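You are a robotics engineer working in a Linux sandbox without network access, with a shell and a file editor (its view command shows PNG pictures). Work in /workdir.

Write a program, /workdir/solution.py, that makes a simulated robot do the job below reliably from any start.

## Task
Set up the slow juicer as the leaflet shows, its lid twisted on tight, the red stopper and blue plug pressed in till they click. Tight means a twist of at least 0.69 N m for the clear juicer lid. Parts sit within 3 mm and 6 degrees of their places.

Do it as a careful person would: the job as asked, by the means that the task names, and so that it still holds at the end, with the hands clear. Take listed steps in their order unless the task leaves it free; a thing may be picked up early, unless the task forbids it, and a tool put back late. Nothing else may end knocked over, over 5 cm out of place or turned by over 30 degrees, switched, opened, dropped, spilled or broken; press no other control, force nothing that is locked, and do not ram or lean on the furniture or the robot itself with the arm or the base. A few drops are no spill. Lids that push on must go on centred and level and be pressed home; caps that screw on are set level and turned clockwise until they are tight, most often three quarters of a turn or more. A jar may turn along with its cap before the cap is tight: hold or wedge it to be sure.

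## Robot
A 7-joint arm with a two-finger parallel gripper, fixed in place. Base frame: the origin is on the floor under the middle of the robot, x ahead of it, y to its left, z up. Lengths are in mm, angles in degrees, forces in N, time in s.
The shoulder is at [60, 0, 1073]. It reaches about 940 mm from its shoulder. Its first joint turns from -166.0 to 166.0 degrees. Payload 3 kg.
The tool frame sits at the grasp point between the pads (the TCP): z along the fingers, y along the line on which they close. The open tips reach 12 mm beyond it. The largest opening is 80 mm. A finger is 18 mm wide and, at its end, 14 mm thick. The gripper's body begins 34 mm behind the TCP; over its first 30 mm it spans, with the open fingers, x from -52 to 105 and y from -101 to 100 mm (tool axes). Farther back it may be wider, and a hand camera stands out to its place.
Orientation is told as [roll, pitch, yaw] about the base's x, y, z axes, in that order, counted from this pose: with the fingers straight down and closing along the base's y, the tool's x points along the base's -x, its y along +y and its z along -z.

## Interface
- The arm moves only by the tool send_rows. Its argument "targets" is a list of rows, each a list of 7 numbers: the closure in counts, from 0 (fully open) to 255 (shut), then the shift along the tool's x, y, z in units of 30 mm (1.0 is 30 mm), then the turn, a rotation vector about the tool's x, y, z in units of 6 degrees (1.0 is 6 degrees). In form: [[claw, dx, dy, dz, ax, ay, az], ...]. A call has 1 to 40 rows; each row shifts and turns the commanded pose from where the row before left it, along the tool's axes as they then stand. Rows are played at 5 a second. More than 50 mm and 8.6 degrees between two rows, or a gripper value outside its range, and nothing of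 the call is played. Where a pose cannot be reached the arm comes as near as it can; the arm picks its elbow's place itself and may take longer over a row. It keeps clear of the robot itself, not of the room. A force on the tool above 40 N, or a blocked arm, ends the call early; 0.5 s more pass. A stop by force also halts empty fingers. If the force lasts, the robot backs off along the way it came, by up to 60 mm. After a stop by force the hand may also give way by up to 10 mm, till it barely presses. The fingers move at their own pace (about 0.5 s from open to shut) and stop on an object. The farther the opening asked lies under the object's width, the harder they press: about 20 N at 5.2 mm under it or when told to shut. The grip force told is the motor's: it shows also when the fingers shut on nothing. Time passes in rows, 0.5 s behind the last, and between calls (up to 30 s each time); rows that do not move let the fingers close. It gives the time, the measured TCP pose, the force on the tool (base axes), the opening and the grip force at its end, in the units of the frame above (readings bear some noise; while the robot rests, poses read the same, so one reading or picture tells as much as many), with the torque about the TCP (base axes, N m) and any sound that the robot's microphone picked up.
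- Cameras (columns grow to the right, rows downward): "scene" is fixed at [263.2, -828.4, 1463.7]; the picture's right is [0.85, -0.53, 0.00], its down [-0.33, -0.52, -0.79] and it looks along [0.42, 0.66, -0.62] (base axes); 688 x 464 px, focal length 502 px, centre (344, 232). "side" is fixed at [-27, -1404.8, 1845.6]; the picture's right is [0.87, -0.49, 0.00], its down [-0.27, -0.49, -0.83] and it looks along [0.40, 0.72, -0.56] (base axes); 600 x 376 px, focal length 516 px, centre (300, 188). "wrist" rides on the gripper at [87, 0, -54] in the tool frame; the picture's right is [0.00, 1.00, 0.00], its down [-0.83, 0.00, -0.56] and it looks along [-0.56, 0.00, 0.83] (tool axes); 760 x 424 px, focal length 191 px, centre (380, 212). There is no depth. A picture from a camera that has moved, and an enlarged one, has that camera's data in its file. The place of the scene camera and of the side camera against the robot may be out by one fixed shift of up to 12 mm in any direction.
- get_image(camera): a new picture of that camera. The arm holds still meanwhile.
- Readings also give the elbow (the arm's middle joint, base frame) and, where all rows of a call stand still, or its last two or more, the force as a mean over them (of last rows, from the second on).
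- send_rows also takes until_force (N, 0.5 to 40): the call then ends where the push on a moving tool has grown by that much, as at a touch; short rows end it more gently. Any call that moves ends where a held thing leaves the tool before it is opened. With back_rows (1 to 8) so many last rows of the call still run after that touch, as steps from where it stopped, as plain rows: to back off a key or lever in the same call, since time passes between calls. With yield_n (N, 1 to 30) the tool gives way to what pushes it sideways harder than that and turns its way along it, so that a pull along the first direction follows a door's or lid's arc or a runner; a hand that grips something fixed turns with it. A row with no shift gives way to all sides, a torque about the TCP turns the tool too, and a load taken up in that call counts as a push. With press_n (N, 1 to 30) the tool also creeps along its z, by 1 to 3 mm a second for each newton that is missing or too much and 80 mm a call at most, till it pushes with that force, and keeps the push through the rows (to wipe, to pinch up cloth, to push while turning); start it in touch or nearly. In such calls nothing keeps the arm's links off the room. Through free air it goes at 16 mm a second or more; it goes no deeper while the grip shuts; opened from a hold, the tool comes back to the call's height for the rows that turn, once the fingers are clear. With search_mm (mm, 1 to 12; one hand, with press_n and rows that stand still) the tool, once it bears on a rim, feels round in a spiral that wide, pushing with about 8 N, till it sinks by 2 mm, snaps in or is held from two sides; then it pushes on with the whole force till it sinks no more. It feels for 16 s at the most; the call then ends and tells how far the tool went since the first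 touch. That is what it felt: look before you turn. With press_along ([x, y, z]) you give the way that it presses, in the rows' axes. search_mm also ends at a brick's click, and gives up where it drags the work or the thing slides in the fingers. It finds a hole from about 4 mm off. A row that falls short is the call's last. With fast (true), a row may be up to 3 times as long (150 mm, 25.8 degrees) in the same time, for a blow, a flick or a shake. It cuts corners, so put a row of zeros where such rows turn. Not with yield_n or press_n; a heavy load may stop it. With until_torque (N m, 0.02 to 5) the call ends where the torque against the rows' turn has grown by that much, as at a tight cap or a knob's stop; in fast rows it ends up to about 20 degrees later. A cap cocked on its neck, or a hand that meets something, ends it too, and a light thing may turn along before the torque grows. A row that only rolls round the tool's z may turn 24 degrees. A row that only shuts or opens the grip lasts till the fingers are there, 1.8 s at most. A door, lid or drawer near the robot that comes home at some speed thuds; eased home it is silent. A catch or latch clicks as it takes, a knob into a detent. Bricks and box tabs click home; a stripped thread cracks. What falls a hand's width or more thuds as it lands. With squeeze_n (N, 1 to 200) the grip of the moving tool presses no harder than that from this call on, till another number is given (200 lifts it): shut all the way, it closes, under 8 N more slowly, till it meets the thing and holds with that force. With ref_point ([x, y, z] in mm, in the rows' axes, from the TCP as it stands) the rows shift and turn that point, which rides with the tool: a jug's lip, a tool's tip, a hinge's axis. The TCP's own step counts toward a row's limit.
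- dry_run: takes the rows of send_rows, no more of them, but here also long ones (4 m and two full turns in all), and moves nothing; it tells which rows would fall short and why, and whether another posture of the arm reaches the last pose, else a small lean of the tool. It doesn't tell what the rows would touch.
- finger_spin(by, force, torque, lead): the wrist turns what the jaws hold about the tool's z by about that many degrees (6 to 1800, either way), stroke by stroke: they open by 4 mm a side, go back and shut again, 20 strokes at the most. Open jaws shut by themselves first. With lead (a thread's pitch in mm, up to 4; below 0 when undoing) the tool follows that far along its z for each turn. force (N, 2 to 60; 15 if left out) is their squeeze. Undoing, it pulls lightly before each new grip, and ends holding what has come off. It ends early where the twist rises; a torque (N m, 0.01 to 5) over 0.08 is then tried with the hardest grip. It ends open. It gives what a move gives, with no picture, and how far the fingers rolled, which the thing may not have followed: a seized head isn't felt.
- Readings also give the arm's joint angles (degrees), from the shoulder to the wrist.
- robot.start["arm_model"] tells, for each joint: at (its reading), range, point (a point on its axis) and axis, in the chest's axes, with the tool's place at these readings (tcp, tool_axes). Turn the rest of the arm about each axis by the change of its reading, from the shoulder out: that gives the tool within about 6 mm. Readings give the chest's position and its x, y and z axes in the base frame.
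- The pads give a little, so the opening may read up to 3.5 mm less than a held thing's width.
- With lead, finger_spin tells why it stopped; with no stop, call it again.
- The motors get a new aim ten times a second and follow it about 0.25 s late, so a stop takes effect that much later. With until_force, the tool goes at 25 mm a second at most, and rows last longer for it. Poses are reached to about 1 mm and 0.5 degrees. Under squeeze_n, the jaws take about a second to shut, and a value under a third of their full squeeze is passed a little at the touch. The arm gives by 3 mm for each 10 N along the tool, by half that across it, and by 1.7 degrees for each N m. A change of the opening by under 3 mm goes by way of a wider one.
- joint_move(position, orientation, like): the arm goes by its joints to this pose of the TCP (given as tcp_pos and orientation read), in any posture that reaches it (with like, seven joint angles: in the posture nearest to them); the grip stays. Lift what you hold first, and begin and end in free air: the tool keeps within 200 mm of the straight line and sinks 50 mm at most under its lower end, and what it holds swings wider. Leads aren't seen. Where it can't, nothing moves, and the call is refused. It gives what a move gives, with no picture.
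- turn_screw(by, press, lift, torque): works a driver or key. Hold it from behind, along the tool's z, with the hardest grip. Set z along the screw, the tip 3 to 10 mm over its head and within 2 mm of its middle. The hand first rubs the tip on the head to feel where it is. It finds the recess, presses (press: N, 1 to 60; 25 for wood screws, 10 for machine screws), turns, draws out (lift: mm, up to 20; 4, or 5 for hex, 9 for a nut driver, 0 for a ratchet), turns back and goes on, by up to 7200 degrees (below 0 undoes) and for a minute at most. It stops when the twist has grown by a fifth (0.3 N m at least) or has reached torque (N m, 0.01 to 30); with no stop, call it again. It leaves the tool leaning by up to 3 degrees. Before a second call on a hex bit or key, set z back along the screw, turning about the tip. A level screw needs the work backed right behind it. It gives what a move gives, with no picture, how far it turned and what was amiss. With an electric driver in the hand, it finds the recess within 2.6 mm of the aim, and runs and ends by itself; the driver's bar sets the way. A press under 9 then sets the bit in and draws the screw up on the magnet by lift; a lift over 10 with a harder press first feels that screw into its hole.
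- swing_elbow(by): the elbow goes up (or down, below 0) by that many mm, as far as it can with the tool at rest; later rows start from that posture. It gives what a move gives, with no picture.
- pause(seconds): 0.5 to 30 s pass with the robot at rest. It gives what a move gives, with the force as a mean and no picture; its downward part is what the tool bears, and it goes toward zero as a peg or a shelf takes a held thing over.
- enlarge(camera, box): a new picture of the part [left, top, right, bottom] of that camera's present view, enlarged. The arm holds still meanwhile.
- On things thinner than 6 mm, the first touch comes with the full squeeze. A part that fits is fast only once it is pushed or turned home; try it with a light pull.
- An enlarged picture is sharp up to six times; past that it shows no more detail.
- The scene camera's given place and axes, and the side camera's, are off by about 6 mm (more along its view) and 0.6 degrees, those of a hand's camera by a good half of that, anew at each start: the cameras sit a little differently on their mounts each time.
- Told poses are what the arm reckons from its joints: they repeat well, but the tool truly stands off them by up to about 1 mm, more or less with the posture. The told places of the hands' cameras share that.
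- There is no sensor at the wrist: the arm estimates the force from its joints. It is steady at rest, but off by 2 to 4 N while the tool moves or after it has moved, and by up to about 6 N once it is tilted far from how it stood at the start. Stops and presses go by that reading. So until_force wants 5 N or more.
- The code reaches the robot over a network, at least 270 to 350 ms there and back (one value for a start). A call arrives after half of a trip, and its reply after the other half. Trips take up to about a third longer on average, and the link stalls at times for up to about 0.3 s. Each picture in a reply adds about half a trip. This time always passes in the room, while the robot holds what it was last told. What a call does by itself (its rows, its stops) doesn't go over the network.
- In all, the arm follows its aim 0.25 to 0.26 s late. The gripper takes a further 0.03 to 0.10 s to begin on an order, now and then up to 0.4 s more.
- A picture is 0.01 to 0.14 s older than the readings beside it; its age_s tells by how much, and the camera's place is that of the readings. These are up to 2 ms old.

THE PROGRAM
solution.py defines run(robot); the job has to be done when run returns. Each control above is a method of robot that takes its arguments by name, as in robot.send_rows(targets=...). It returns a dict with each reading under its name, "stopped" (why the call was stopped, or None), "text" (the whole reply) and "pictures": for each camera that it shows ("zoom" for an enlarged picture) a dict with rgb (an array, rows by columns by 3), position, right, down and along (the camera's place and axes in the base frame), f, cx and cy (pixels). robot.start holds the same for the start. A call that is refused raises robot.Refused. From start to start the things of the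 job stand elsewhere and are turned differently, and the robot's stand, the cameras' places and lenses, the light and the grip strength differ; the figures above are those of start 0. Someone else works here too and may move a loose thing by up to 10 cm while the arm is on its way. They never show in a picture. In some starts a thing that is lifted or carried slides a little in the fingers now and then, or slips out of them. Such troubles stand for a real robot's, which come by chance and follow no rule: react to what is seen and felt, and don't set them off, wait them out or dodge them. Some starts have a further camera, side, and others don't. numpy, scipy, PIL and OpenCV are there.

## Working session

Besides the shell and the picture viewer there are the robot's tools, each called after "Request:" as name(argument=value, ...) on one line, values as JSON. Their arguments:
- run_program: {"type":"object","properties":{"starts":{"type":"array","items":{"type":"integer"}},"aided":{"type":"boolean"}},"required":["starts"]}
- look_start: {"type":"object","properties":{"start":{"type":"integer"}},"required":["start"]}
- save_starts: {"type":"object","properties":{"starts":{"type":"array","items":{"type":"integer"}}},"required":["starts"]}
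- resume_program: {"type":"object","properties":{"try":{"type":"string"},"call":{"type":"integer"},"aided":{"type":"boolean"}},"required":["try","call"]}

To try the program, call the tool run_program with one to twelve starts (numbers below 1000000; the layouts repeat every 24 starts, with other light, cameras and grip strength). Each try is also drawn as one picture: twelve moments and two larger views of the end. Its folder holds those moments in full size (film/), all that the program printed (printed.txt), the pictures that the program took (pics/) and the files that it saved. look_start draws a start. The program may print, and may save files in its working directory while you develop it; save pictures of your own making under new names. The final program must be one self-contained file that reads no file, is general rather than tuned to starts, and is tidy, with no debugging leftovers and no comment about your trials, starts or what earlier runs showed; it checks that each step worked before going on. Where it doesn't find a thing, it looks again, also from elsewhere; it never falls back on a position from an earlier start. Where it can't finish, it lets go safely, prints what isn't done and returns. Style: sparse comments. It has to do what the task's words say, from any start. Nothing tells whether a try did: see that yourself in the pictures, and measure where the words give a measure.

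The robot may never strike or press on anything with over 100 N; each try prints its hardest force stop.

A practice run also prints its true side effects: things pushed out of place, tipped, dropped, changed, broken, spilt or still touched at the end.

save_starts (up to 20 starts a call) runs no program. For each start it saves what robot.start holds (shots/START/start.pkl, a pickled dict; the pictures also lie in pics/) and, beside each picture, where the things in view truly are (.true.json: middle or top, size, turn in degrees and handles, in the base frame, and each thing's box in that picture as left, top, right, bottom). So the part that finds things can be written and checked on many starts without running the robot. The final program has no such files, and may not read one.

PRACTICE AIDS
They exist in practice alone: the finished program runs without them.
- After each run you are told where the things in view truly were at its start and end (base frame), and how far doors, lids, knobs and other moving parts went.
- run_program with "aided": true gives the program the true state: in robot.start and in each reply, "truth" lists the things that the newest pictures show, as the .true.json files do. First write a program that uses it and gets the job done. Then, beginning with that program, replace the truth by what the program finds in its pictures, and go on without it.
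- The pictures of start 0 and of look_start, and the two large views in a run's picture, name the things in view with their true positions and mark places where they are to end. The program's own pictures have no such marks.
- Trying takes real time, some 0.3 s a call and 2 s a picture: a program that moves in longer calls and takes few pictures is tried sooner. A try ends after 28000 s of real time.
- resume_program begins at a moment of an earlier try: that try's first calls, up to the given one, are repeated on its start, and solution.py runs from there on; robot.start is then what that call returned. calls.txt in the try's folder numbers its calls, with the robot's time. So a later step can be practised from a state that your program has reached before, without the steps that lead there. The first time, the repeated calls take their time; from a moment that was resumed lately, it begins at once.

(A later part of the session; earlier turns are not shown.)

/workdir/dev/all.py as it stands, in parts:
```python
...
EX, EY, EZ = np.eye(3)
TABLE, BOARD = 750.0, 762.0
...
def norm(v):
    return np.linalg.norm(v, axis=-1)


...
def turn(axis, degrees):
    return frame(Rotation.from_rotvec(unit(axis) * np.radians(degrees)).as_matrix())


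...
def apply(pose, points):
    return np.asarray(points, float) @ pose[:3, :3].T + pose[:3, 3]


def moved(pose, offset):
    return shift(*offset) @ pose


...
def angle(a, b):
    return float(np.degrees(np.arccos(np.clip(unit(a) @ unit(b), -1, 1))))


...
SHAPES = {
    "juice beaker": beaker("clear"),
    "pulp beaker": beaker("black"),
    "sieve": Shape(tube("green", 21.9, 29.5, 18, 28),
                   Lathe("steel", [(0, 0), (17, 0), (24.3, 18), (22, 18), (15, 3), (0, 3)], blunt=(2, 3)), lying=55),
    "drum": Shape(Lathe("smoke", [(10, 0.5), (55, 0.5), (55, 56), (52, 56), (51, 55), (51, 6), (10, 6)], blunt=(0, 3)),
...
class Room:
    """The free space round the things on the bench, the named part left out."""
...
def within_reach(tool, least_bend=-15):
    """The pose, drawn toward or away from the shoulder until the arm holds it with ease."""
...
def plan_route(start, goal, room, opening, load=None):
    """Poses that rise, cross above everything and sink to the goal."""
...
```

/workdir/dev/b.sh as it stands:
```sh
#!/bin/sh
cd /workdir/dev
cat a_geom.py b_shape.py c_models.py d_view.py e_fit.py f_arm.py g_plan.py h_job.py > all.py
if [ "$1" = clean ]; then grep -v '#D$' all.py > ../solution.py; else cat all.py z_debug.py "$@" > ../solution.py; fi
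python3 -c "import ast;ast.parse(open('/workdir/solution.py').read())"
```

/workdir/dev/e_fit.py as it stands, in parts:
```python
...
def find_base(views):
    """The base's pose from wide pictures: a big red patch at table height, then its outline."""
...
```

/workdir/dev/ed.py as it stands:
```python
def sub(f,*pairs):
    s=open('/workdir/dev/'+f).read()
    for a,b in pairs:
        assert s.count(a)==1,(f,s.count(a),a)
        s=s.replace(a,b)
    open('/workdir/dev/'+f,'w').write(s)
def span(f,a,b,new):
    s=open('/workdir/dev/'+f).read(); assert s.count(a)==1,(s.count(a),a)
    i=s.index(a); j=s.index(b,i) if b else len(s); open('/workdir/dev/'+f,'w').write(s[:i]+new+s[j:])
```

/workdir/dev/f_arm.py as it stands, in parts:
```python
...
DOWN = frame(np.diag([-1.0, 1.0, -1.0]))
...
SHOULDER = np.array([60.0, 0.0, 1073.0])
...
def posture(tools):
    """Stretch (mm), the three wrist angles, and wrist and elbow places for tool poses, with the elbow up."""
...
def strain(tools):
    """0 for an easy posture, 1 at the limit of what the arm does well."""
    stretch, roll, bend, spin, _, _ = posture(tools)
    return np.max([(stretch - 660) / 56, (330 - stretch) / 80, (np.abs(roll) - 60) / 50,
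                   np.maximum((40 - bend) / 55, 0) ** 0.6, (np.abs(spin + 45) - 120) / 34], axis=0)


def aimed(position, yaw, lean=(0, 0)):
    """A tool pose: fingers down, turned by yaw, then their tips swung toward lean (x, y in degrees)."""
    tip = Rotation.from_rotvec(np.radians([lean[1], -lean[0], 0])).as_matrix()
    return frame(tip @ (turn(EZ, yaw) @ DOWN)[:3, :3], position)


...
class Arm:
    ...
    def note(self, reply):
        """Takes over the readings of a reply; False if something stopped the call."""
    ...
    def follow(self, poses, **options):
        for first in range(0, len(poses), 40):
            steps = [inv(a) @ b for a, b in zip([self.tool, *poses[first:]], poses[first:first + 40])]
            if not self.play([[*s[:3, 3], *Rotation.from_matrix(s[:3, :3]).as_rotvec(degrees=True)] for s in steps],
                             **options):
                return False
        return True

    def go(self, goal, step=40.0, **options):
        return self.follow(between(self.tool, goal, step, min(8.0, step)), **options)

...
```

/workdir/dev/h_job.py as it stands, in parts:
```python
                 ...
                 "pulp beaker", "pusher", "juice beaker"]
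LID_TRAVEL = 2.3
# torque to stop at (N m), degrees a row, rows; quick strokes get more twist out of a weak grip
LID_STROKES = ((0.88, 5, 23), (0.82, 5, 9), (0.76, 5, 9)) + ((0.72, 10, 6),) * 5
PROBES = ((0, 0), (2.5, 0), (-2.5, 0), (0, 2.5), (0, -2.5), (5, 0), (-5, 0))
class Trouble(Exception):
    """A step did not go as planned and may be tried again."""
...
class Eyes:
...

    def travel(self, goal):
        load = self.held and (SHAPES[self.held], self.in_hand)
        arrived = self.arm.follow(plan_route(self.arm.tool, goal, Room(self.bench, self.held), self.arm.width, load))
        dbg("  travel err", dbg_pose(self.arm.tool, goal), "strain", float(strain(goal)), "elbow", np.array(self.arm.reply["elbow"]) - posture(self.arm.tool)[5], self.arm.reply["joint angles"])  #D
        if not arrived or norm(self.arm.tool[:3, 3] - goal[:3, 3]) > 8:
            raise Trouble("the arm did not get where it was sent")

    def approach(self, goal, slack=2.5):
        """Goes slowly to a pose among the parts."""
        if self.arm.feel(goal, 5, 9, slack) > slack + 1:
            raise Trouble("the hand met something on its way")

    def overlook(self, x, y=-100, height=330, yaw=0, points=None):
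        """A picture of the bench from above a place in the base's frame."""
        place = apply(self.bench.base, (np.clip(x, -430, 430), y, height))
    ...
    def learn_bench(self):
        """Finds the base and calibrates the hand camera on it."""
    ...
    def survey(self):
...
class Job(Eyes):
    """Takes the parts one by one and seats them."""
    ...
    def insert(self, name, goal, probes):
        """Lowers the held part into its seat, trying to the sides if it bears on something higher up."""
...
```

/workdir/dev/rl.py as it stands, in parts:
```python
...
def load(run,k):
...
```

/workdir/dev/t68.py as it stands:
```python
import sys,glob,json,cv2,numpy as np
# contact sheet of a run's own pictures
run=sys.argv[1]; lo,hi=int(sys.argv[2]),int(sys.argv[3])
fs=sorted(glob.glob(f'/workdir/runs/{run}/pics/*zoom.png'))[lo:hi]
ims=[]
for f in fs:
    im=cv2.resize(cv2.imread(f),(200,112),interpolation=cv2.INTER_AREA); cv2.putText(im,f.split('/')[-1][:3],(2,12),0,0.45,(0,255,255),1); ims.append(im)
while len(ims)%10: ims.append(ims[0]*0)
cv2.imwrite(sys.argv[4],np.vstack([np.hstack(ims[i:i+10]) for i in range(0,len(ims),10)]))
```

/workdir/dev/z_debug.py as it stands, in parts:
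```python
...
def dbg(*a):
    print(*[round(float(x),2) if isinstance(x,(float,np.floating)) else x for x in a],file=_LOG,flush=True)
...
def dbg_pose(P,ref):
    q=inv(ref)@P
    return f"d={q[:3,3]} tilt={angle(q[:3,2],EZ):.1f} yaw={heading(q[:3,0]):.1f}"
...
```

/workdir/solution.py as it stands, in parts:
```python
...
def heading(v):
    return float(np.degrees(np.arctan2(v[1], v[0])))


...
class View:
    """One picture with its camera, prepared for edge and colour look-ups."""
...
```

```bash
cd /workdir/dev; cat ../runs/064_start163/calls.txt; cat > t70.py <<'E'
import sys,json,importlib.util,numpy as np,cv2
spec=importlib.util.spec_from_file_location('s','/workdir/solution.py'); S=importlib.util.module_from_spec(spec); spec.loader.exec_module(S)
globals().update(vars(S))
run='064_start163'; vs=[]
for cam in ('wrist','scene','side'):
    f=f'/workdir/runs/{run}/pics/000_{cam}.png'
    try: j=json.load(open(f[:-3]+'json'))
    except: continue
    j['rgb']=cv2.imread(f)[:,:,::-1]; vs.append(View(j)); print(cam,j['position'])
for s in (vs[:1],vs[1:]):
    f=find_base(s); print(f and (f.score,f.pose[:3,3],heading(f.pose[:3,0])))
E
python3 t70.py; sed -n 182,215p e_fit.py; cat f_arm.py | grep -v "#D"; python3 t68.py 064_start172 48 200 ../pics/a.png; tail -62 ../runs/064_start172/calls.txt | tr '\n' ';'
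```

```text
1 4.5 s send_rows
wrist [-228.4, 357.0, 1135.1]
scene [645.4, -440.6, 1909.6]
side [213.8, 1228.8, 1582.6]
(0.40526009130573704, array([332.40242887, 512.18629976, 762.00031067]), -44.37937542384804)
(0.49877365035987886, array([330.95766648, 512.22465105, 762.00037844]), -44.771415192309696)
def find_base(views):
    """The base's pose from wide pictures: a big red patch at table height, then its outline."""
    best = None
    for view in views:
        _, _, stats, middles = cv2.connectedComponentsWithStats(np.uint8(view.colour("red") > 0.5))
        for k in 1 + np.argsort(-stats[1:, 4])[:4]:
            ray = view.pose[:3, :3] @ np.r_[(middles[k] - view.centre) / view.f, 1]
            spot = view.eye + ray * (BOARD + 45 - view.eye[2]) / ray[2]
            if ray[2] > 0 or norm(spot - SHOULDER) > 1100:
                continue
            offsets, options = grid(72, 6), []
            for yaw in heading(spot - SHOULDER) - 90 + np.arange(-84, 85, 7):
                pose = shift(*spot[:2], BOARD) @ turn(EZ, yaw)
                scores = rough_scores(BASE, pose, offsets, [view], 4.0)
                options.append((scores.max(), moved(pose, offsets[scores.argmax()])))
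            for _, pose in sorted(options, key=lambda o: -o[0])[:3]:
                fit = Fit(BASE, pose, [view], 7, springs([30, 30, 0.1], [0.1, 0.1, 20]))
                if best is None or fit.score > best.score:
                    best = fit
    return best


def find_leaflet(base, views):
    """The leaflet's pose, somewhere behind the board."""
    offsets, options = grid(140, 7), []
    for yaw in range(-21, 22, 3):
        pose = base @ shift(170, 240, TABLE - BOARD) @ turn(EZ, yaw)
        scores = rough_scores(LEAFLET, pose, offsets, views, 6.0)
        options.append((scores.max(), moved(pose, offsets[scores.argmax()])))
    fits = [Fit(LEAFLET, pose, views, 12, springs([30, 30, 0.1], [0.1, 0.1, 10]))
            for _, pose in sorted(options, key=lambda o: -o[0])[:3]]
    return max(fits, key=lambda f: f.score)


# ---------------------------------------------------------------- the arm

DOWN = frame(np.diag([-1.0, 1.0, -1.0]))
MOUNT = frame(np.array([[0, 1, 0], [-0.8272, 0, -0.5619], [-0.5619, 0, 0.8272]]).T, (87, 0, -53))
SHOULDER = np.array([60.0, 0.0, 1073.0])
UPPER_ARM, FOREARM, WRIST_OFFSET, WRIST_TO_TCP = 326.6, 392.8, 88.0, 207.0


def posture(tools):
    """Stretch (mm), the three wrist angles, and wrist and elbow places for tool poses, with the elbow up."""
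    z = tools[..., :3, 2]
    hub = tools[..., :3, 3] - WRIST_TO_TCP * z - SHOULDER
    forearm = unit(hub * [1, 1, 0])
    level = np.cross(EZ, forearm)
    for _ in range(8):
        hinge, along = unit(np.cross(forearm, z)), (forearm * z).sum(-1, keepdims=True)
        side = np.where(((hinge * level).sum(-1, keepdims=True) < -0.3) & (along > 0.87), -1, 1)
        link = side * unit(forearm - along * z)
        wrist = hub - WRIST_OFFSET * link
        stretch, out = norm(wrist), unit(wrist * [1, 1, 0])
        cos = (stretch ** 2 + FOREARM ** 2 - UPPER_ARM ** 2) / (2 * stretch * FOREARM)
        pitch = (np.arcsin(wrist[..., 2] / stretch) - np.arccos(np.clip(cos, -1, 1)))[..., None]
        forearm = unit(forearm + out * np.cos(pitch - 0.2116) + EZ * np.sin(pitch - 0.2116))
    hinge, level = side * unit(np.cross(forearm, z)), np.cross(EZ, out)
    roll = np.degrees(np.arctan2((np.cross(level, hinge) * forearm).sum(-1), (level * hinge).sum(-1)))
    bend = side[..., 0] * np.degrees(np.arccos(np.clip((forearm * z).sum(-1), -1, 1)))
    spin = np.degrees(np.arctan2((link * tools[..., :3, 1]).sum(-1), -(link * tools[..., :3, 0]).sum(-1)))
    elbow = wrist - FOREARM * (out * np.cos(pitch) + EZ * np.sin(pitch))
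    return stretch, roll, bend, wrap(spin + 45) - 45, wrist + SHOULDER, elbow + SHOULDER


def strain(tools):
    """0 for an easy posture, 1 at the limit of what the arm does well."""
    stretch, roll, bend, spin, _, _ = posture(tools)
    return np.max([(stretch - 660) / 56, (330 - stretch) / 80, (np.abs(roll) - 60) / 50,
                   np.maximum((40 - bend) / 55, 0) ** 0.6, (np.abs(spin + 45) - 120) / 34], axis=0)


def aimed(position, yaw, lean=(0, 0)):
    """A tool pose: fingers down, turned by yaw, then their tips swung toward lean (x, y in degrees)."""
    tip = Rotation.from_rotvec(np.radians([lean[1], -lean[0], 0])).as_matrix()
    return frame(tip @ (turn(EZ, yaw) @ DOWN)[:3, :3], position)


def attitude(tool):
    """Yaw, counted on the side that the wrist can turn through, and lean of a tool pose."""
    z = tool[:3, 2]
    upright = swing(z, -EZ) @ tool
    outward = heading(tool[:3, 3] - SHOULDER)
    _, roll, _, spin, _, _ = posture(tool)
    near = outward - spin - roll * 0.85
    return near + wrap(heading(-upright[:3, 0]) - near), unit(z[:2]) * angle(z, -EZ)


def between(a, b, step=40.0, degrees=8.0):
    """Poses along the straight way from a to b, without a."""
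    (yaw_a, lean_a), (yaw_b, lean_b) = attitude(a), attitude(b)
    if turn_between(a, b) < 20:
        yaw_b = yaw_a + wrap(yaw_b - yaw_a)
    yawed, leaned = abs(yaw_b - yaw_a), norm(lean_b - lean_a)
    skew = np.sin(np.radians(max(norm(lean_a), norm(lean_b))))
    swept = np.sqrt(yawed ** 2 + leaned ** 2 + 2 * skew * yawed * leaned)
    count = int(max(1, np.ceil(norm(b[:3, 3] - a[:3, 3]) / step), np.ceil(swept / degrees)))
    return [aimed(a[:3, 3] + s * (b[:3, 3] - a[:3, 3]), yaw_a + s * (yaw_b - yaw_a), lean_a + s * (lean_b - lean_a))
            for s in np.arange(1, count + 1) / count]


class Arm:
    def __init__(self, robot):
        self.robot, self.claw, self.mount, self.heard = robot, 0.0, MOUNT, ""
        self.note(robot.start)

    def note(self, reply):
        """Takes over the readings of a reply; False if something stopped the call."""
        self.reply = reply
        self.tool = frame(Rotation.from_euler("xyz", reply["orientation"], degrees=True).as_matrix(),
                          reply["tcp_pos"]) @ DOWN
        self.width = reply["grip_width"]
        self.heard += str(reply.get("heard") or "")
        return not reply["stopped"]

    def play(self, steps, **options):
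        """Plays steps (shift in mm and turn in degrees, tool axes) on from the commanded pose."""
        rows = [[self.claw, *map(float, np.divide(step, [30, 30, 30, 6, 6, 6]))] for step in steps]
        return self.note(self.robot.send_rows(targets=rows, **options))

    def follow(self, poses, **options):
        for first in range(0, len(poses), 40):
            steps = [inv(a) @ b for a, b in zip([self.tool, *poses[first:]], poses[first:first + 40])]
            if not self.play([[*s[:3, 3], *Rotation.from_matrix(s[:3, :3]).as_rotvec(degrees=True)] for s in steps],
                             **options):
                return False
        return True

    def go(self, goal, step=40.0, **options):
        return self.follow(between(self.tool, goal, step, min(8.0, step)), **options)

    def nudge(self, offset, count=1):
        """Shifts the commanded pose (base axes), whether or not the tool has kept up with it."""
        return self.play([[*offset @ self.tool[:3, :3] / count, 0, 0, 0]] * count)

    def feel(self, goal, step, force, slack):
        """Moves until a touch, and on with more force if that came early; gives the mm still to go."""
        for limit in (force, force + 4):
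            self.go(goal, step, until_force=limit)
            left = norm(goal[:3, 3] - self.tool[:3, 3])
            if left < slack:
                break
        return left

    def straighten(self):
        """Brings the arm back to its elbow-up posture with the tool where it is."""
        _, roll, bend, spin, wrist, elbow = posture(self.tool)
        joints, outward = self.reply["joint angles"], heading(wrist - SHOULDER)
        if abs(joints[4] - roll) > 70 or abs(joints[0] - outward) > 25:
            pitch = 90 - angle(elbow - SHOULDER, (wrist - SHOULDER) * [1, 1, 0])
            like = [outward, pitch - 14.6, 0, joints[3], float(roll), float(bend), float(spin)]
            with contextlib.suppress(self.robot.Refused):
                self.note(self.robot.joint_move(position=self.reply["tcp_pos"], orientation=self.reply["orientation"],
                                                like=like))
        if norm(self.reply["elbow"] - elbow) > 70:
            with contextlib.suppress(self.robot.Refused):
                self.note(self.robot.swing_elbow(by=float(max(elbow[2] - self.reply["elbow"][2], 10))))

    def set_claw(self, opening):
        self.claw = float(np.clip(255 * (1 - opening / 80), 0, 255))

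    def grip(self, opening, **options):
        self.set_claw(opening)
        self.follow([self.tool], **options)

    def look(self, points=None):
        """A picture from the hand camera, enlarged on the points."""
        box = [141, 0, 619, 267]
        if points is not None:
            q = apply(inv(self.tool @ self.mount), points)
            pixels = np.clip([380, 212] + 191 * q[:, :2] / np.maximum(q[:, 2:], 10), 0, [760, 424])
            zoom = np.clip((np.array([760, 424]) / (np.ptp(pixels, axis=0) + 8)).min(), 1, 6)
            half = np.array([380, 212]) / zoom
            middle = np.clip((pixels.min(0) + pixels.max(0)) / 2, half, [760, 424] - half)
            box = [int(round(v)) for v in (*middle - half, *middle + half)]
        return View(self.robot.enlarge(camera="wrist", box=box)["pictures"]["zoom"], self.tool, self.mount)


159 369.8 s enlarge;160 373.4 s send_rows;161 373.7 s enlarge;162 377.3 s send_rows;163 379.8 s send_rows;164 382.7 s send_rows;165 385.7 s send_rows;166 387.6 s send_rows;167 388.0 s enlarge;168 392.2 s send_rows;169 392.6 s enlarge;170 399.5 s send_rows;171 399.9 s enlarge;172 403.3 s send_rows;173 403.7 s enlarge;174 405.5 s send_rows;175 407.8 s send_rows;176 409.1 s send_rows;177 410.6 s send_rows;178 414.7 s send_rows;179 415.1 s enlarge;180 417.3 s send_rows;181 418.4 s send_rows;182 425.4 s send_rows;183 426.7 s send_rows;184 428.5 s send_rows;185 428.9 s enlarge;186 435.2 s send_rows;187 437.0 s joint_move;188 437.4 s enlarge;189 443.5 s send_rows;190 443.8 s enlarge;191 446.9 s send_rows;192 447.3 s enlarge;193 448.8 s send_rows;194 451.3 s send_rows;195 452.7 s send_rows;196 454.2 s send_rows;197 455.4 s send_rows;198 460.2 s send_rows;199 460.6 s enlarge;200 462.9 s send_rows;201 463.4 s enlarge;202 475.6 s send_rows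;203 476.0 s enlarge;204 478.6 s send_rows;205 479.0 s enlarge;206 481.4 s send_rows;207 481.8 s enlarge;208 484.4 s send_rows;209 484.8 s enlarge;210 485.5 s get_image;211 488.1 s send_rows;212 488.5 s enlarge;213 502.8 s send_rows;214 503.2 s enlarge;215 505.8 s send_rows;216 506.2 s enlarge;217 511.9 s send_rows;218 512.4 s enlarge;219 515.2 s send_rows;220 515.7 s enlarge;
```

View /workdir/pics/a.png

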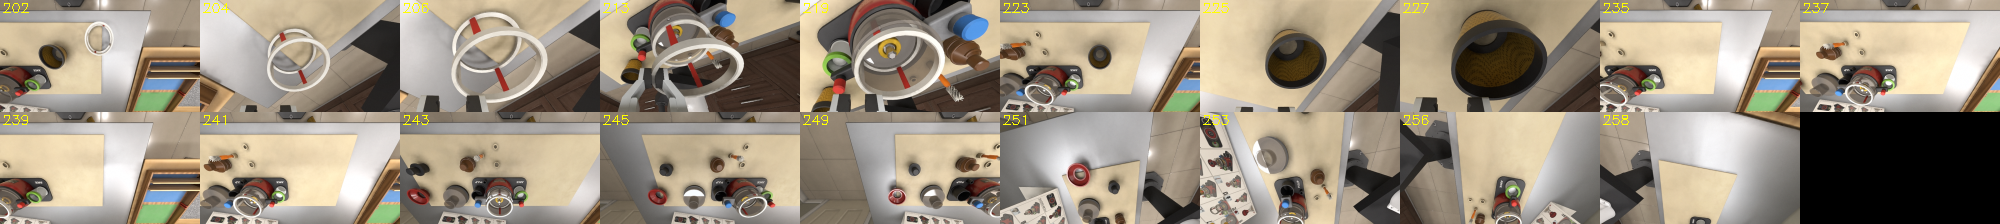

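View /workdir/runs/064_start163/film.png

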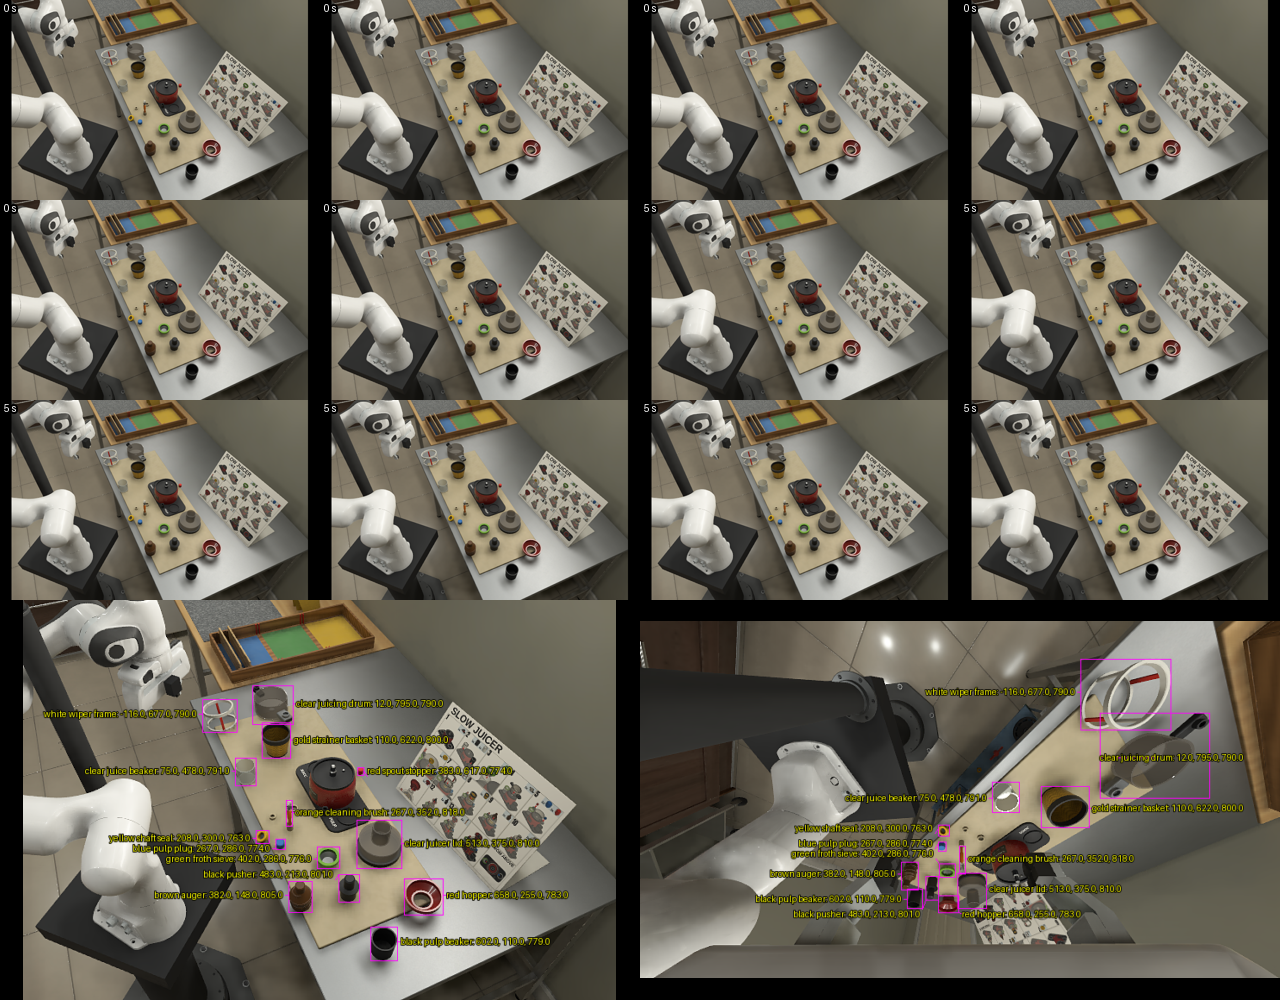

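View /workdir/runs/064_start172/film.png

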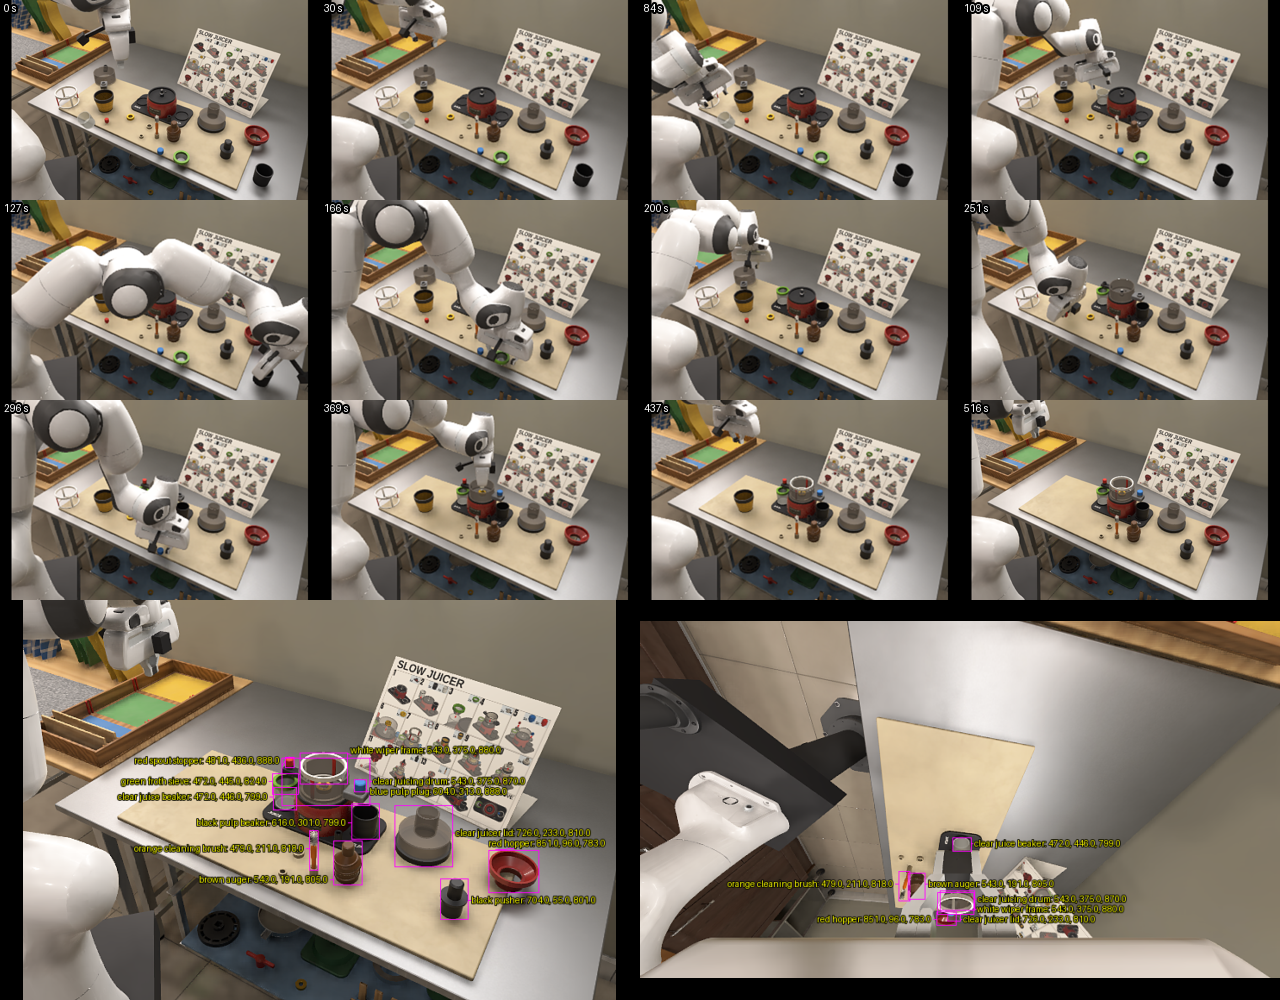

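```bash
cd /workdir; cat > solution.py <<'E'
def run(robot):
    print(robot.start["text"])
E
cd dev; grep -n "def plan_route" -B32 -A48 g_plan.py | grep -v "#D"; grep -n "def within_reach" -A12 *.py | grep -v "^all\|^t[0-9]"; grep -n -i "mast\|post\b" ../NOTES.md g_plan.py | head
```

```text
331-    for _ in range(40):
332-        stretch, _, bend, _, _, _ = posture(tool)
333-        if 280 < stretch < 706 and bend > least_bend:
334-            break
335-        tool = moved(tool, (-8 if stretch >= 706 else 8) * unit((tool[:3, 3] - SHOULDER) * [1, 1, 0]))
336-    return tool
337-
338-
339-def clearances(tools, room, opening, load):
340-    """The least gap round the hand and its load, a shape and its pose in the hand, for each tool pose."""
341-    gaps = [room.gaps(tools, opening).min(1)]
342-    if load:
343-        hull, carried = load[0].hull, tools @ load[1]
344-        gaps.append(box_gaps(np.array([[hull.min(0) * [1, 0, 1], hull.max(0)]]), carried, room.points)[:, 0])
345-        gaps.append([room.headroom(apply(pose, hull)).min() for pose in carried])
346-    return np.min(gaps, axis=0)
347-
348-
349-def kept_low(start, crossing, room, opening, load):
350-    """The crossing, sunk toward the start's height for as long as the way is free, so that a load cannot fall far."""
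351-    rise = crossing[0, 2, 3] - start[2, 3]
352-    track = [moved(start, rise * EZ), *between(moved(start, rise * EZ), crossing[0]), *crossing[1:]]
353-    poses, count = [crossing[0]] * (len(track) - len(crossing)) + list(crossing), len(track)
354-    for drop in np.linspace(0, rise, int(rise / 25) + 2)[1:]:
355-        lower = [within_reach(moved(pose, -drop * EZ), min(20, posture(pose)[2] - 2)) for pose in track[:count]]
356-        count = np.append(clearances(np.array(lower), room, opening, load) > 25, False).argmin()
357-        if count < 3:
358-            break
359-        poses[:count - 2] = lower[:count - 2]
360-    return poses
361-
362-
363:def plan_route(start, goal, room, opening, load=None):
364-    """Poses that rise, cross above everything and sink to the goal."""
365-    best, level = None, max(start[2, 3], goal[2, 3])
366-    for height in level + np.arange(0, 300, 25):
367-        a, b = (within_reach(moved(p, (height - p[2, 3]) * EZ)) if height > p[2, 3] else p for p in (start, goal))
368-        crossing, least_bend = np.array([a, *between(a, b)]), min(22, posture(a)[2], posture(b)[2]) - 2
369-        crossing[1:-1] = np.reshape([within_reach(p, least_bend) for p in crossing[1:-1]], (-1, 4, 4))
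370-        gap = clearances(crossing, room, opening, load).min()
371-        if best is None or gap > best[0] + 3:
372-            best = gap, crossing
373-        if gap > 25:
374-            break
375-    path = [start]
376-    for pose in [*(kept_low(start, best[1], room, opening, load) if load else best[1]), goal]:
377-        if norm(pose[:3, 3] - path[-1][:3, 3]) > 0.01 or turn_between(pose, path[-1]) > 0.01:
378-            path += between(path[-1], pose, 45.0, 8.4)
379-    return path[1:]
380-
381-
--
g_plan.py:329:def within_reach(tool, least_bend=-15):
g_plan.py-330-    """The pose, drawn toward or away from the shoulder until the arm holds it with ease."""
g_plan.py-331-    for _ in range(40):
g_plan.py-332-        stretch, _, bend, _, _, _ = posture(tool)
g_plan.py-333-        if 280 < stretch < 706 and bend > least_bend:
g_plan.py-334-            break
g_plan.py-335-        tool = moved(tool, (-8 if stretch >= 706 else 8) * unit((tool[:3, 3] - SHOULDER) * [1, 1, 0]))
g_plan.py-336-    return tool
g_plan.py-337-
g_plan.py-338-
g_plan.py-339-def clearances(tools, room, opening, load):
g_plan.py-340-    """The least gap round the hand and its load, a shape and its pose in the hand, for each tool pose."""
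g_plan.py-341-    gaps = [room.gaps(tools, opening).min(1)]
```

Request:
resume_program(try="064_start163", call=1)

```text
start 163: the program ran to its end; ended at 5 s after 0 calls; force stops 0; side effects: none; picture: runs/065_start163/film.png
truly, at the start (base frame, mm): clear juice beaker middle [75.0, 478.0, 791.0], turned -22.0 degrees; black pulp beaker middle [602.0, 110.0, 779.0], turned -161.0 degrees; green froth sieve middle [402.0, 286.0, 776.0], turned -30.0 degrees; clear juicing drum middle [12.0, 795.0, 790.0], turned -32.0 degrees; yellow shaft seal middle [208.0, 300.0, 763.0], turned -62.0 degrees; white wiper frame middle [-116.0, 677.0, 790.0], turned 38.0 degrees; gold strainer basket middle [110.0, 622.0, 800.0], turned -133.0 degrees; brown auger middle [382.0, 148.0, 805.0], turned -117.0 degrees; red hopper middle [658.0, 255.0, 783.0], turned -98.0 degrees; black pusher middle [483.0, 213.0, 801.0], turned -1.0 degrees; orange cleaning brush middle [267.0, 352.0, 818.0], turned -45.0 degrees; clear juicer lid middle [513.0, 375.0, 810.0], turned -45.0 degrees; red spout stopper middle [383.0, 617.0, 774.0], turned 135.0 degrees; blue pulp plug middle [267.0, 286.0, 774.0], turned -99.0 degrees
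truly, at the end (base frame, mm): clear juice beaker middle [75.0, 478.0, 791.0], turned -22.0 degrees; black pulp beaker middle [602.0, 110.0, 779.0], turned -161.0 degrees; green froth sieve middle [402.0, 286.0, 776.0], turned -30.0 degrees; clear juicing drum middle [12.0, 795.0, 790.0], turned -32.0 degrees; yellow shaft seal middle [208.0, 300.0, 763.0], turned -62.0 degrees; white wiper frame middle [-116.0, 677.0, 790.0], turned 38.0 degrees; gold strainer basket middle [110.0, 622.0, 800.0], turned -133.0 degrees; brown auger middle [382.0, 148.0, 805.0], turned -117.0 degrees; red hopper middle [658.0, 255.0, 783.0], turned -98.0 degrees; black pusher middle [483.0, 213.0, 801.0], turned -1.0 degrees; orange cleaning brush middle [267.0, 352.0, 818.0], turned -45.0 degrees; clear juicer lid middle [513.0, 375.0, 810.0], turned -45.0 degrees; red spout stopper middle [383.0, 617.0, 774.0], turned 135.0 degrees; blue pulp plug middle [267.0, 286.0, 774.0], turned -99.0 degrees
t: 4.5
tcp_pos: [-66.2, 378.7, 1081.9]
orientation: [0.2, 0.0, -5.4]
ft_force: [-1.9, -1.9, 0.4]
torque: [0.17, -0.22, -0.03]
grip_width: 80.0
gripper_force: 0.1
joint angles: [25.1, -74.2, 59.8, 138.4, 57.0, 96.6, 65.8]
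elbow: [-235.1, -58.9, 1198.9]
out of reach, approached as far as the arm can: row 3 (row 3: the arm would meet the robot's body; short by 40.0 mm and 3.0 degrees)
joints allow a turn about the tool's z of: [60.0, 0.0]
chest position: [0.0, -0.1, 1073.1]
chest axes: [[1.0, 0.0, 0.0], [0.0, 1.0, 0.0], [0.0, 0.0, 1.0]]
```

Request:
resume_program(try="064_start172", call=197)

```text
start 172: the program ran to its end; ended at 456 s after 0 calls; force stops 1, the hardest at 40 N; side effects: juicer basket on the floor; picture: runs/066_start172/film.png
truly, at the start (base frame, mm): clear juice beaker middle [211.0, 356.0, 786.0], turned 54.0 degrees; black pulp beaker middle [779.0, -69.0, 779.0], turned -151.0 degrees; green froth sieve middle [535.0, 70.0, 776.0], turned 100.0 degrees; clear juicing drum middle [316.0, 689.0, 790.0], turned -98.0 degrees; yellow shaft seal middle [396.0, 354.0, 768.0], turned -21.0 degrees; white wiper frame middle [131.0, 538.0, 794.0], turned 114.0 degrees; gold strainer basket middle [296.0, 452.0, 800.0], turned 48.0 degrees; brown auger middle [543.0, 191.0, 805.0], turned 30.0 degrees; red hopper middle [851.0, 96.0, 783.0], turned 105.0 degrees; black pusher middle [704.0, 55.0, 801.0], turned -166.0 degrees; orange cleaning brush middle [479.0, 211.0, 818.0], turned -45.0 degrees; clear juicer lid middle [725.0, 233.0, 810.0], turned -45.0 degrees; red spout stopper middle [293.0, 349.0, 774.0], turned 76.0 degrees; blue pulp plug middle [472.0, 125.0, 774.0], turned 90.0 degrees; juicer motor base middle [543.0, 373.0, 820.0], turned -45.0 degrees; beige prep board middle [501.0, 331.0, 767.0], turned -45.0 degrees
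truly, at the end (base frame, mm): clear juice beaker middle [472.0, 446.0, 799.0], turned 54.0 degrees; black pulp beaker middle [616.0, 301.0, 799.0], turned -151.0 degrees; green froth sieve middle [472.0, 445.0, 824.0], turned 40.0 degrees; clear juicing drum middle [543.0, 375.0, 870.0], turned -45.0 degrees; yellow shaft seal middle [543.0, 373.0, 854.0], turned -42.0 degrees; white wiper frame middle [543.0, 375.0, 880.0], turned 136.0 degrees; gold strainer basket middle [105.0, 216.0, 105.0], turned -107.0 degrees; brown auger middle [543.0, 191.0, 805.0], turned 30.0 degrees; red hopper middle [851.0, 96.0, 783.0], turned 105.0 degrees; black pusher middle [704.0, 55.0, 801.0], turned -166.0 degrees; orange cleaning brush middle [479.0, 211.0, 818.0], turned -45.0 degrees; clear juicer lid middle [726.0, 233.0, 810.0], turned -45.0 degrees; red spout stopper middle [481.0, 436.0, 888.0], turned -133.0 degrees; blue pulp plug middle [604.0, 313.0, 888.0], turned 158.0 degrees; juicer motor base middle [543.0, 373.0, 820.0], turned -45.0 degrees; beige prep board middle [501.0, 331.0, 767.0], turned -45.0 degrees
t: 455.4
tcp_pos: [313.4, 489.5, 874.1]
orientation: [-0.1, 0.0, 154.9]
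ft_force: [-0.9, 0.8, 0.9]
torque: [-0.18, 0.03, -0.07]
grip_width: 0.0
gripper_force: 30.4
joint angles: [60.4, 17.8, 2.1, 127.2, -1.1, 34.9, -91.5]
elbow: [144.0, 154.0, 1349.0]
joints allow a turn about the tool's z of: [250.0, -150.0]
chest position: [0.1, 0.0, 1073.0]
chest axes: [[1.0, 0.0, 0.0], [0.0, 1.0, 0.0], [0.0, 0.0, 1.0]]
stops so far: 1, the hardest at 40 N
stopped in row 1: the held thing left the tool; the commanded pose is now the measured one
```

```bash
cd /workdir/dev; grep -h "left the tool" ../runs/0[3-5]*/log.txt | head -3 | cut -c1-260; cat > e72.py <<'E'
import sys; sys.path.insert(0,'/workdir/dev'); from ed import *
span('f_arm.py','    def straighten(self):','        if norm(self.reply["elbow"] - elbow) > 70:',
'''    def swing_to(self, goal):
        """Goes by the joints to a pose in free air, with the elbow up, if the arm can."""
        _, roll, bend, spin, wrist, elbow = posture(goal)
        pitch = 90 - angle(elbow - SHOULDER, (wrist - SHOULDER) * [1, 1, 0])
        like = [heading(wrist - SHOULDER), pitch - 14.6, 0, self.reply["joint angles"][3], roll, bend, spin]
        orientation = Rotation.from_matrix((goal @ DOWN)[:3, :3]).as_euler("xyz", degrees=True)
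        with contextlib.suppress(self.robot.Refused):
            self.note(self.robot.joint_move(position=goal[:3, 3].tolist(), orientation=orientation.tolist(),
                                            like=[float(a) for a in like]))

    def straighten(self):
        """Brings the arm back to its elbow-up posture with the tool where it is."""
        _, roll, _, _, wrist, elbow = posture(self.tool)
        joints = self.reply["joint angles"]
        if abs(joints[4] - roll) > 70 or abs(joints[0] - heading(wrist - SHOULDER)) > 25:
            self.swing_to(self.tool)
''')
span('h_job.py','    def travel(self, goal):','    def approach(self',
'''    def travel(self, goal):
        """Goes over everything to a pose; where the arm is in its own way, the empty hand goes round by the joints."""
        arm, load = self.arm, self.held and (SHAPES[self.held], self.in_hand)
        for detour in (goal, aimed(apply(turn(EZ, heading(goal[:3, 3] - SHOULDER) / 2), 450 * EX) + SHOULDER, 0), None):
            arrived = arm.follow(plan_route(arm.tool, goal, Room(self.bench, self.held), arm.width, load))
            dbg("  travel err", dbg_pose(self.arm.tool, goal), "strain", float(strain(goal)), "elbow", np.array(self.arm.reply["elbow"]) - posture(self.arm.tool)[5], self.arm.reply["joint angles"])  #D
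            if arrived and norm(arm.tool[:3, 3] - goal[:3, 3]) <= 8:
                return
            if load or detour is None or "out of reach" not in arm.reply["text"] or arm.tool[2, 3] < BOARD + 250:
                raise Trouble("the arm did not get where it was sent")
            arm.go(moved(arm.tool, max(AIRWAY - arm.tool[2, 3], 0) * EZ))
            arm.swing_to(within_reach(moved(detour, max(AIRWAY - detour[2, 3], 0) * EZ), 22))

''')
sub('h_job.py',("LID_TRAVEL = 2.3\n","LID_TRAVEL = 2.3\nAIRWAY = BOARD + 380\n"))
E
cp -r f_arm.py h_job.py keep3/; cat ed.py; python3 e72.py; sed -n '/def swing_to/,/def set_claw/p' f_arm.py; sed -n '/def travel/,/def overlook/p' h_job.py | cut -c1-130
cat > x10.py <<'E'
def run(robot):
    job=Job(robot); a=job.arm
    print("start",a.tool[:3,3].round(),robot.start["joint angles"])
    def wrap_(name):
        f=getattr(a,name)
        def g(*p,**k):
            r=f(*p,**k); t=a.reply["text"]
            if name=="swing_to" or "out of reach" in t: print(name,a.tool[:3,3].round(),a.reply["joint angles"],[l for l in t.split("\n") if "reach" in l or "stop" in l])
            return r
        setattr(a,name,g)
    wrap_("swing_to"); wrap_("play")
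    try: job.learn_bench(); job.survey(); print("ok",job.bench.base[:3,3].round(1))
    except (Stuck,Trouble,robot.Refused) as t: print("stopped",t)
E
./b.sh x10.py
```

```text
    . 449.6 p [641.4, 106.9, 1028.9] F [1.5, -1.7, -1.0] T [0.16, 0.26, -0.02] w 0.0 19.2 | heard: thud / stopped in row 13: the held thing left the tool; the commanded pose is now the measured one
    . 704.2 p [803.9, 90.0, 1055.1] F [-0.5, 0.5, 1.3] T [-0.05, -0.04, 0.16] w 0.0 25.0 | stopped in row 7: the held thing left the tool; the commanded pose is now the measured one
    . 764.7 p [878.5, 8.5, 1125.9] F [0.6, 3.3, -1.1] T [-0.4, 0.1, -0.01] w 0.0 22.1 | heard: thud / stopped in row 8: the held thing left the tool; the commanded pose is now the measured one
def sub(f,*pairs):
    s=open('/workdir/dev/'+f).read()
    for a,b in pairs:
        assert s.count(a)==1,(f,s.count(a),a)
        s=s.replace(a,b)
    open('/workdir/dev/'+f,'w').write(s)
def span(f,a,b,new):
    s=open('/workdir/dev/'+f).read(); assert s.count(a)==1,(s.count(a),a)
    i=s.index(a); j=s.index(b,i) if b else len(s); open('/workdir/dev/'+f,'w').write(s[:i]+new+s[j:])
    def swing_to(self, goal):
        """Goes by the joints to a pose in free air, with the elbow up, if the arm can."""
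        _, roll, bend, spin, wrist, elbow = posture(goal)
        pitch = 90 - angle(elbow - SHOULDER, (wrist - SHOULDER) * [1, 1, 0])
        like = [heading(wrist - SHOULDER), pitch - 14.6, 0, self.reply["joint angles"][3], roll, bend, spin]
        orientation = Rotation.from_matrix((goal @ DOWN)[:3, :3]).as_euler("xyz", degrees=True)
        with contextlib.suppress(self.robot.Refused):
            self.note(self.robot.joint_move(position=goal[:3, 3].tolist(), orientation=orientation.tolist(),
                                            like=[float(a) for a in like]))

    def straighten(self):
        """Brings the arm back to its elbow-up posture with the tool where it is."""
        _, roll, _, _, wrist, elbow = posture(self.tool)
        joints = self.reply["joint angles"]
        if abs(joints[4] - roll) > 70 or abs(joints[0] - heading(wrist - SHOULDER)) > 25:
            self.swing_to(self.tool)
        if norm(self.reply["elbow"] - elbow) > 70:
            with contextlib.suppress(self.robot.Refused):
                self.note(self.robot.swing_elbow(by=float(max(elbow[2] - self.reply["elbow"][2], 10))))

    def set_claw(self, opening):
    def travel(self, goal):
        """Goes over everything to a pose; where the arm is in its own way, the empty hand goes round by the joints."""
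        arm, load = self.arm, self.held and (SHAPES[self.held], self.in_hand)
        for detour in (goal, aimed(apply(turn(EZ, heading(goal[:3, 3] - SHOULDER) / 2), 450 * EX) + SHOULDER, 0), None):
            arrived = arm.follow(plan_route(arm.tool, goal, Room(self.bench, self.held), arm.width, load))
            dbg("  travel err", dbg_pose(self.arm.tool, goal), "strain", float(strain(goal)), "elbow", np.array(self.arm.reply["el
            if arrived and norm(arm.tool[:3, 3] - goal[:3, 3]) <= 8:
                return
            if load or detour is None or "out of reach" not in arm.reply["text"] or arm.tool[2, 3] < BOARD + 250:
                raise Trouble("the arm did not get where it was sent")
            arm.go(moved(arm.tool, max(AIRWAY - arm.tool[2, 3], 0) * EZ))
            arm.swing_to(within_reach(moved(detour, max(AIRWAY - detour[2, 3], 0) * EZ), 22))

    def approach(self, goal, slack=2.5):
        """Goes slowly to a pose among the parts."""
        if self.arm.feel(goal, 5, 9, slack) > slack + 1:
            raise Trouble("the hand met something on its way")

    def overlook(self, x, y=-100, height=330, yaw=0, points=None):
```

Request:
run_program(starts=[163])

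```text
start 163: the program ran to its end; ended at 10 s after 7 calls; force stops 0; side effects: none; picture: runs/067_start163/film.png
truly, at the start (base frame, mm): clear juice beaker middle [75.0, 478.0, 791.0], turned -22.0 degrees; black pulp beaker middle [602.0, 110.0, 779.0], turned -161.0 degrees; green froth sieve middle [402.0, 286.0, 776.0], turned -30.0 degrees; clear juicing drum middle [12.0, 795.0, 790.0], turned -32.0 degrees; yellow shaft seal middle [208.0, 300.0, 763.0], turned -62.0 degrees; white wiper frame middle [-116.0, 677.0, 790.0], turned 38.0 degrees; gold strainer basket middle [110.0, 622.0, 800.0], turned -133.0 degrees; brown auger middle [382.0, 148.0, 805.0], turned -117.0 degrees; red hopper middle [658.0, 255.0, 783.0], turned -98.0 degrees; black pusher middle [483.0, 213.0, 801.0], turned -1.0 degrees; orange cleaning brush middle [267.0, 352.0, 818.0], turned -45.0 degrees; clear juicer lid middle [513.0, 375.0, 810.0], turned -45.0 degrees; red spout stopper middle [383.0, 617.0, 774.0], turned 135.0 degrees; blue pulp plug middle [267.0, 286.0, 774.0], turned -99.0 degrees
truly, at the end (base frame, mm): clear juice beaker middle [75.0, 478.0, 791.0], turned -22.0 degrees; black pulp beaker middle [602.0, 110.0, 779.0], turned -161.0 degrees; green froth sieve middle [402.0, 286.0, 776.0], turned -30.0 degrees; clear juicing drum middle [12.0, 795.0, 790.0], turned -32.0 degrees; yellow shaft seal middle [208.0, 300.0, 763.0], turned -62.0 degrees; white wiper frame middle [-116.0, 677.0, 790.0], turned 38.0 degrees; gold strainer basket middle [110.0, 622.0, 800.0], turned -133.0 degrees; brown auger middle [382.0, 148.0, 805.0], turned -117.0 degrees; red hopper middle [658.0, 255.0, 783.0], turned -98.0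 degrees; black pusher middle [483.0, 213.0, 801.0], turned -1.0 degrees; orange cleaning brush middle [267.0, 352.0, 818.0], turned -45.0 degrees; clear juicer lid middle [513.0, 375.0, 810.0], turned -45.0 degrees; red spout stopper middle [383.0, 617.0, 774.0], turned 135.0 degrees; blue pulp plug middle [267.0, 286.0, 774.0], turned -99.0 degrees
start [-143.  357. 1082.] [59.9, -41.4, 51.8, 140.2, 33.1, 71.7, 92.2]
play [ -66.  379. 1081.] [24.9, -74.3, 59.9, 138.4, 57.1, 96.6, 65.5] ["out of reach, approached as far as the arm can: row 3 (row 3: the arm would meet the robot's body; short by 40.0 mm and 3.0 degrees)"]
swing_to [ -66.  379. 1142.] [13.2, -84.0, 52.1, 130.1, 58.9, 113.3, 59.5] []
play [ -66.  379. 1142.] [13.2, -83.9, 52.2, 130.1, 58.9, 113.3, 59.5] ["out of reach, approached as far as the arm can: row 1 (row 1: the arm would meet the robot's body; short by 40.0 mm and 3.0 degrees)"]
swing_to [ -66.  379. 1142.] [13.2, -83.9, 52.2, 130.1, 58.9, 113.3, 59.5] []
play [ -66.  379. 1142.] [13.2, -83.9, 52.2, 130.1, 58.9, 113.3, 59.5] ["out of reach, approached as far as the arm can: row 1 (row 1: the arm would meet the robot's body; short by 40.0 mm and 3.0 degrees)"]
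stopped the arm did not get where it was sent
```

Request:
save_starts(starts=[187,211,235,259,283,307,331,355,193,217,241,265,191,239,263,184,208,232,188,236])

```text
shots/187: start.pkl, pics/000_scene.true.json, pics/000_wrist.true.json, pics/000_side.true.json
shots/211: start.pkl, pics/000_scene.true.json, pics/000_wrist.true.json, pics/000_side.true.json
shots/235: start.pkl, pics/000_scene.true.json, pics/000_wrist.true.json, pics/000_side.true.json
shots/259: start.pkl, pics/000_scene.true.json, pics/000_wrist.true.json, pics/000_side.true.json
shots/283: start.pkl, pics/000_scene.true.json, pics/000_wrist.true.json, pics/000_side.true.json
shots/307: start.pkl, pics/000_scene.true.json, pics/000_wrist.true.json, pics/000_side.true.json
shots/331: start.pkl, pics/000_scene.true.json, pics/000_wrist.true.json, pics/000_side.true.json
shots/355: start.pkl, pics/000_scene.true.json, pics/000_wrist.true.json, pics/000_side.true.json
shots/193: start.pkl, pics/000_scene.true.json, pics/000_wrist.true.json, pics/000_side.true.json
shots/217: start.pkl, pics/000_scene.true.json, pics/000_wrist.true.json, pics/000_side.true.json
shots/241: start.pkl, pics/000_scene.true.json, pics/000_wrist.true.json, pics/000_side.true.json
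shots/265: start.pkl, pics/000_scene.true.json, pics/000_wrist.true.json, pics/000_side.true.json
shots/191: start.pkl, pics/000_scene.true.json, pics/000_wrist.true.json, pics/000_side.true.json
shots/239: start.pkl, pics/000_scene.true.json, pics/000_wrist.true.json, pics/000_side.true.json
shots/263: start.pkl, pics/000_scene.true.json, pics/000_wrist.true.json, pics/000_side.true.json
shots/184: start.pkl, pics/000_scene.true.json, pics/000_wrist.true.json, pics/000_side.true.json
shots/208: start.pkl, pics/000_scene.true.json, pics/000_wrist.true.json, pics/000_side.true.json
shots/232: start.pkl, pics/000_scene.true.json, pics/000_wrist.true.json, pics/000_side.true.json
shots/188: start.pkl, pics/000_scene.true.json, pics/000_wrist.true.json, pics/000_side.true.json
shots/236: start.pkl, pics/000_scene.true.json, pics/000_wrist.true.json, pics/000_side.true.json
```

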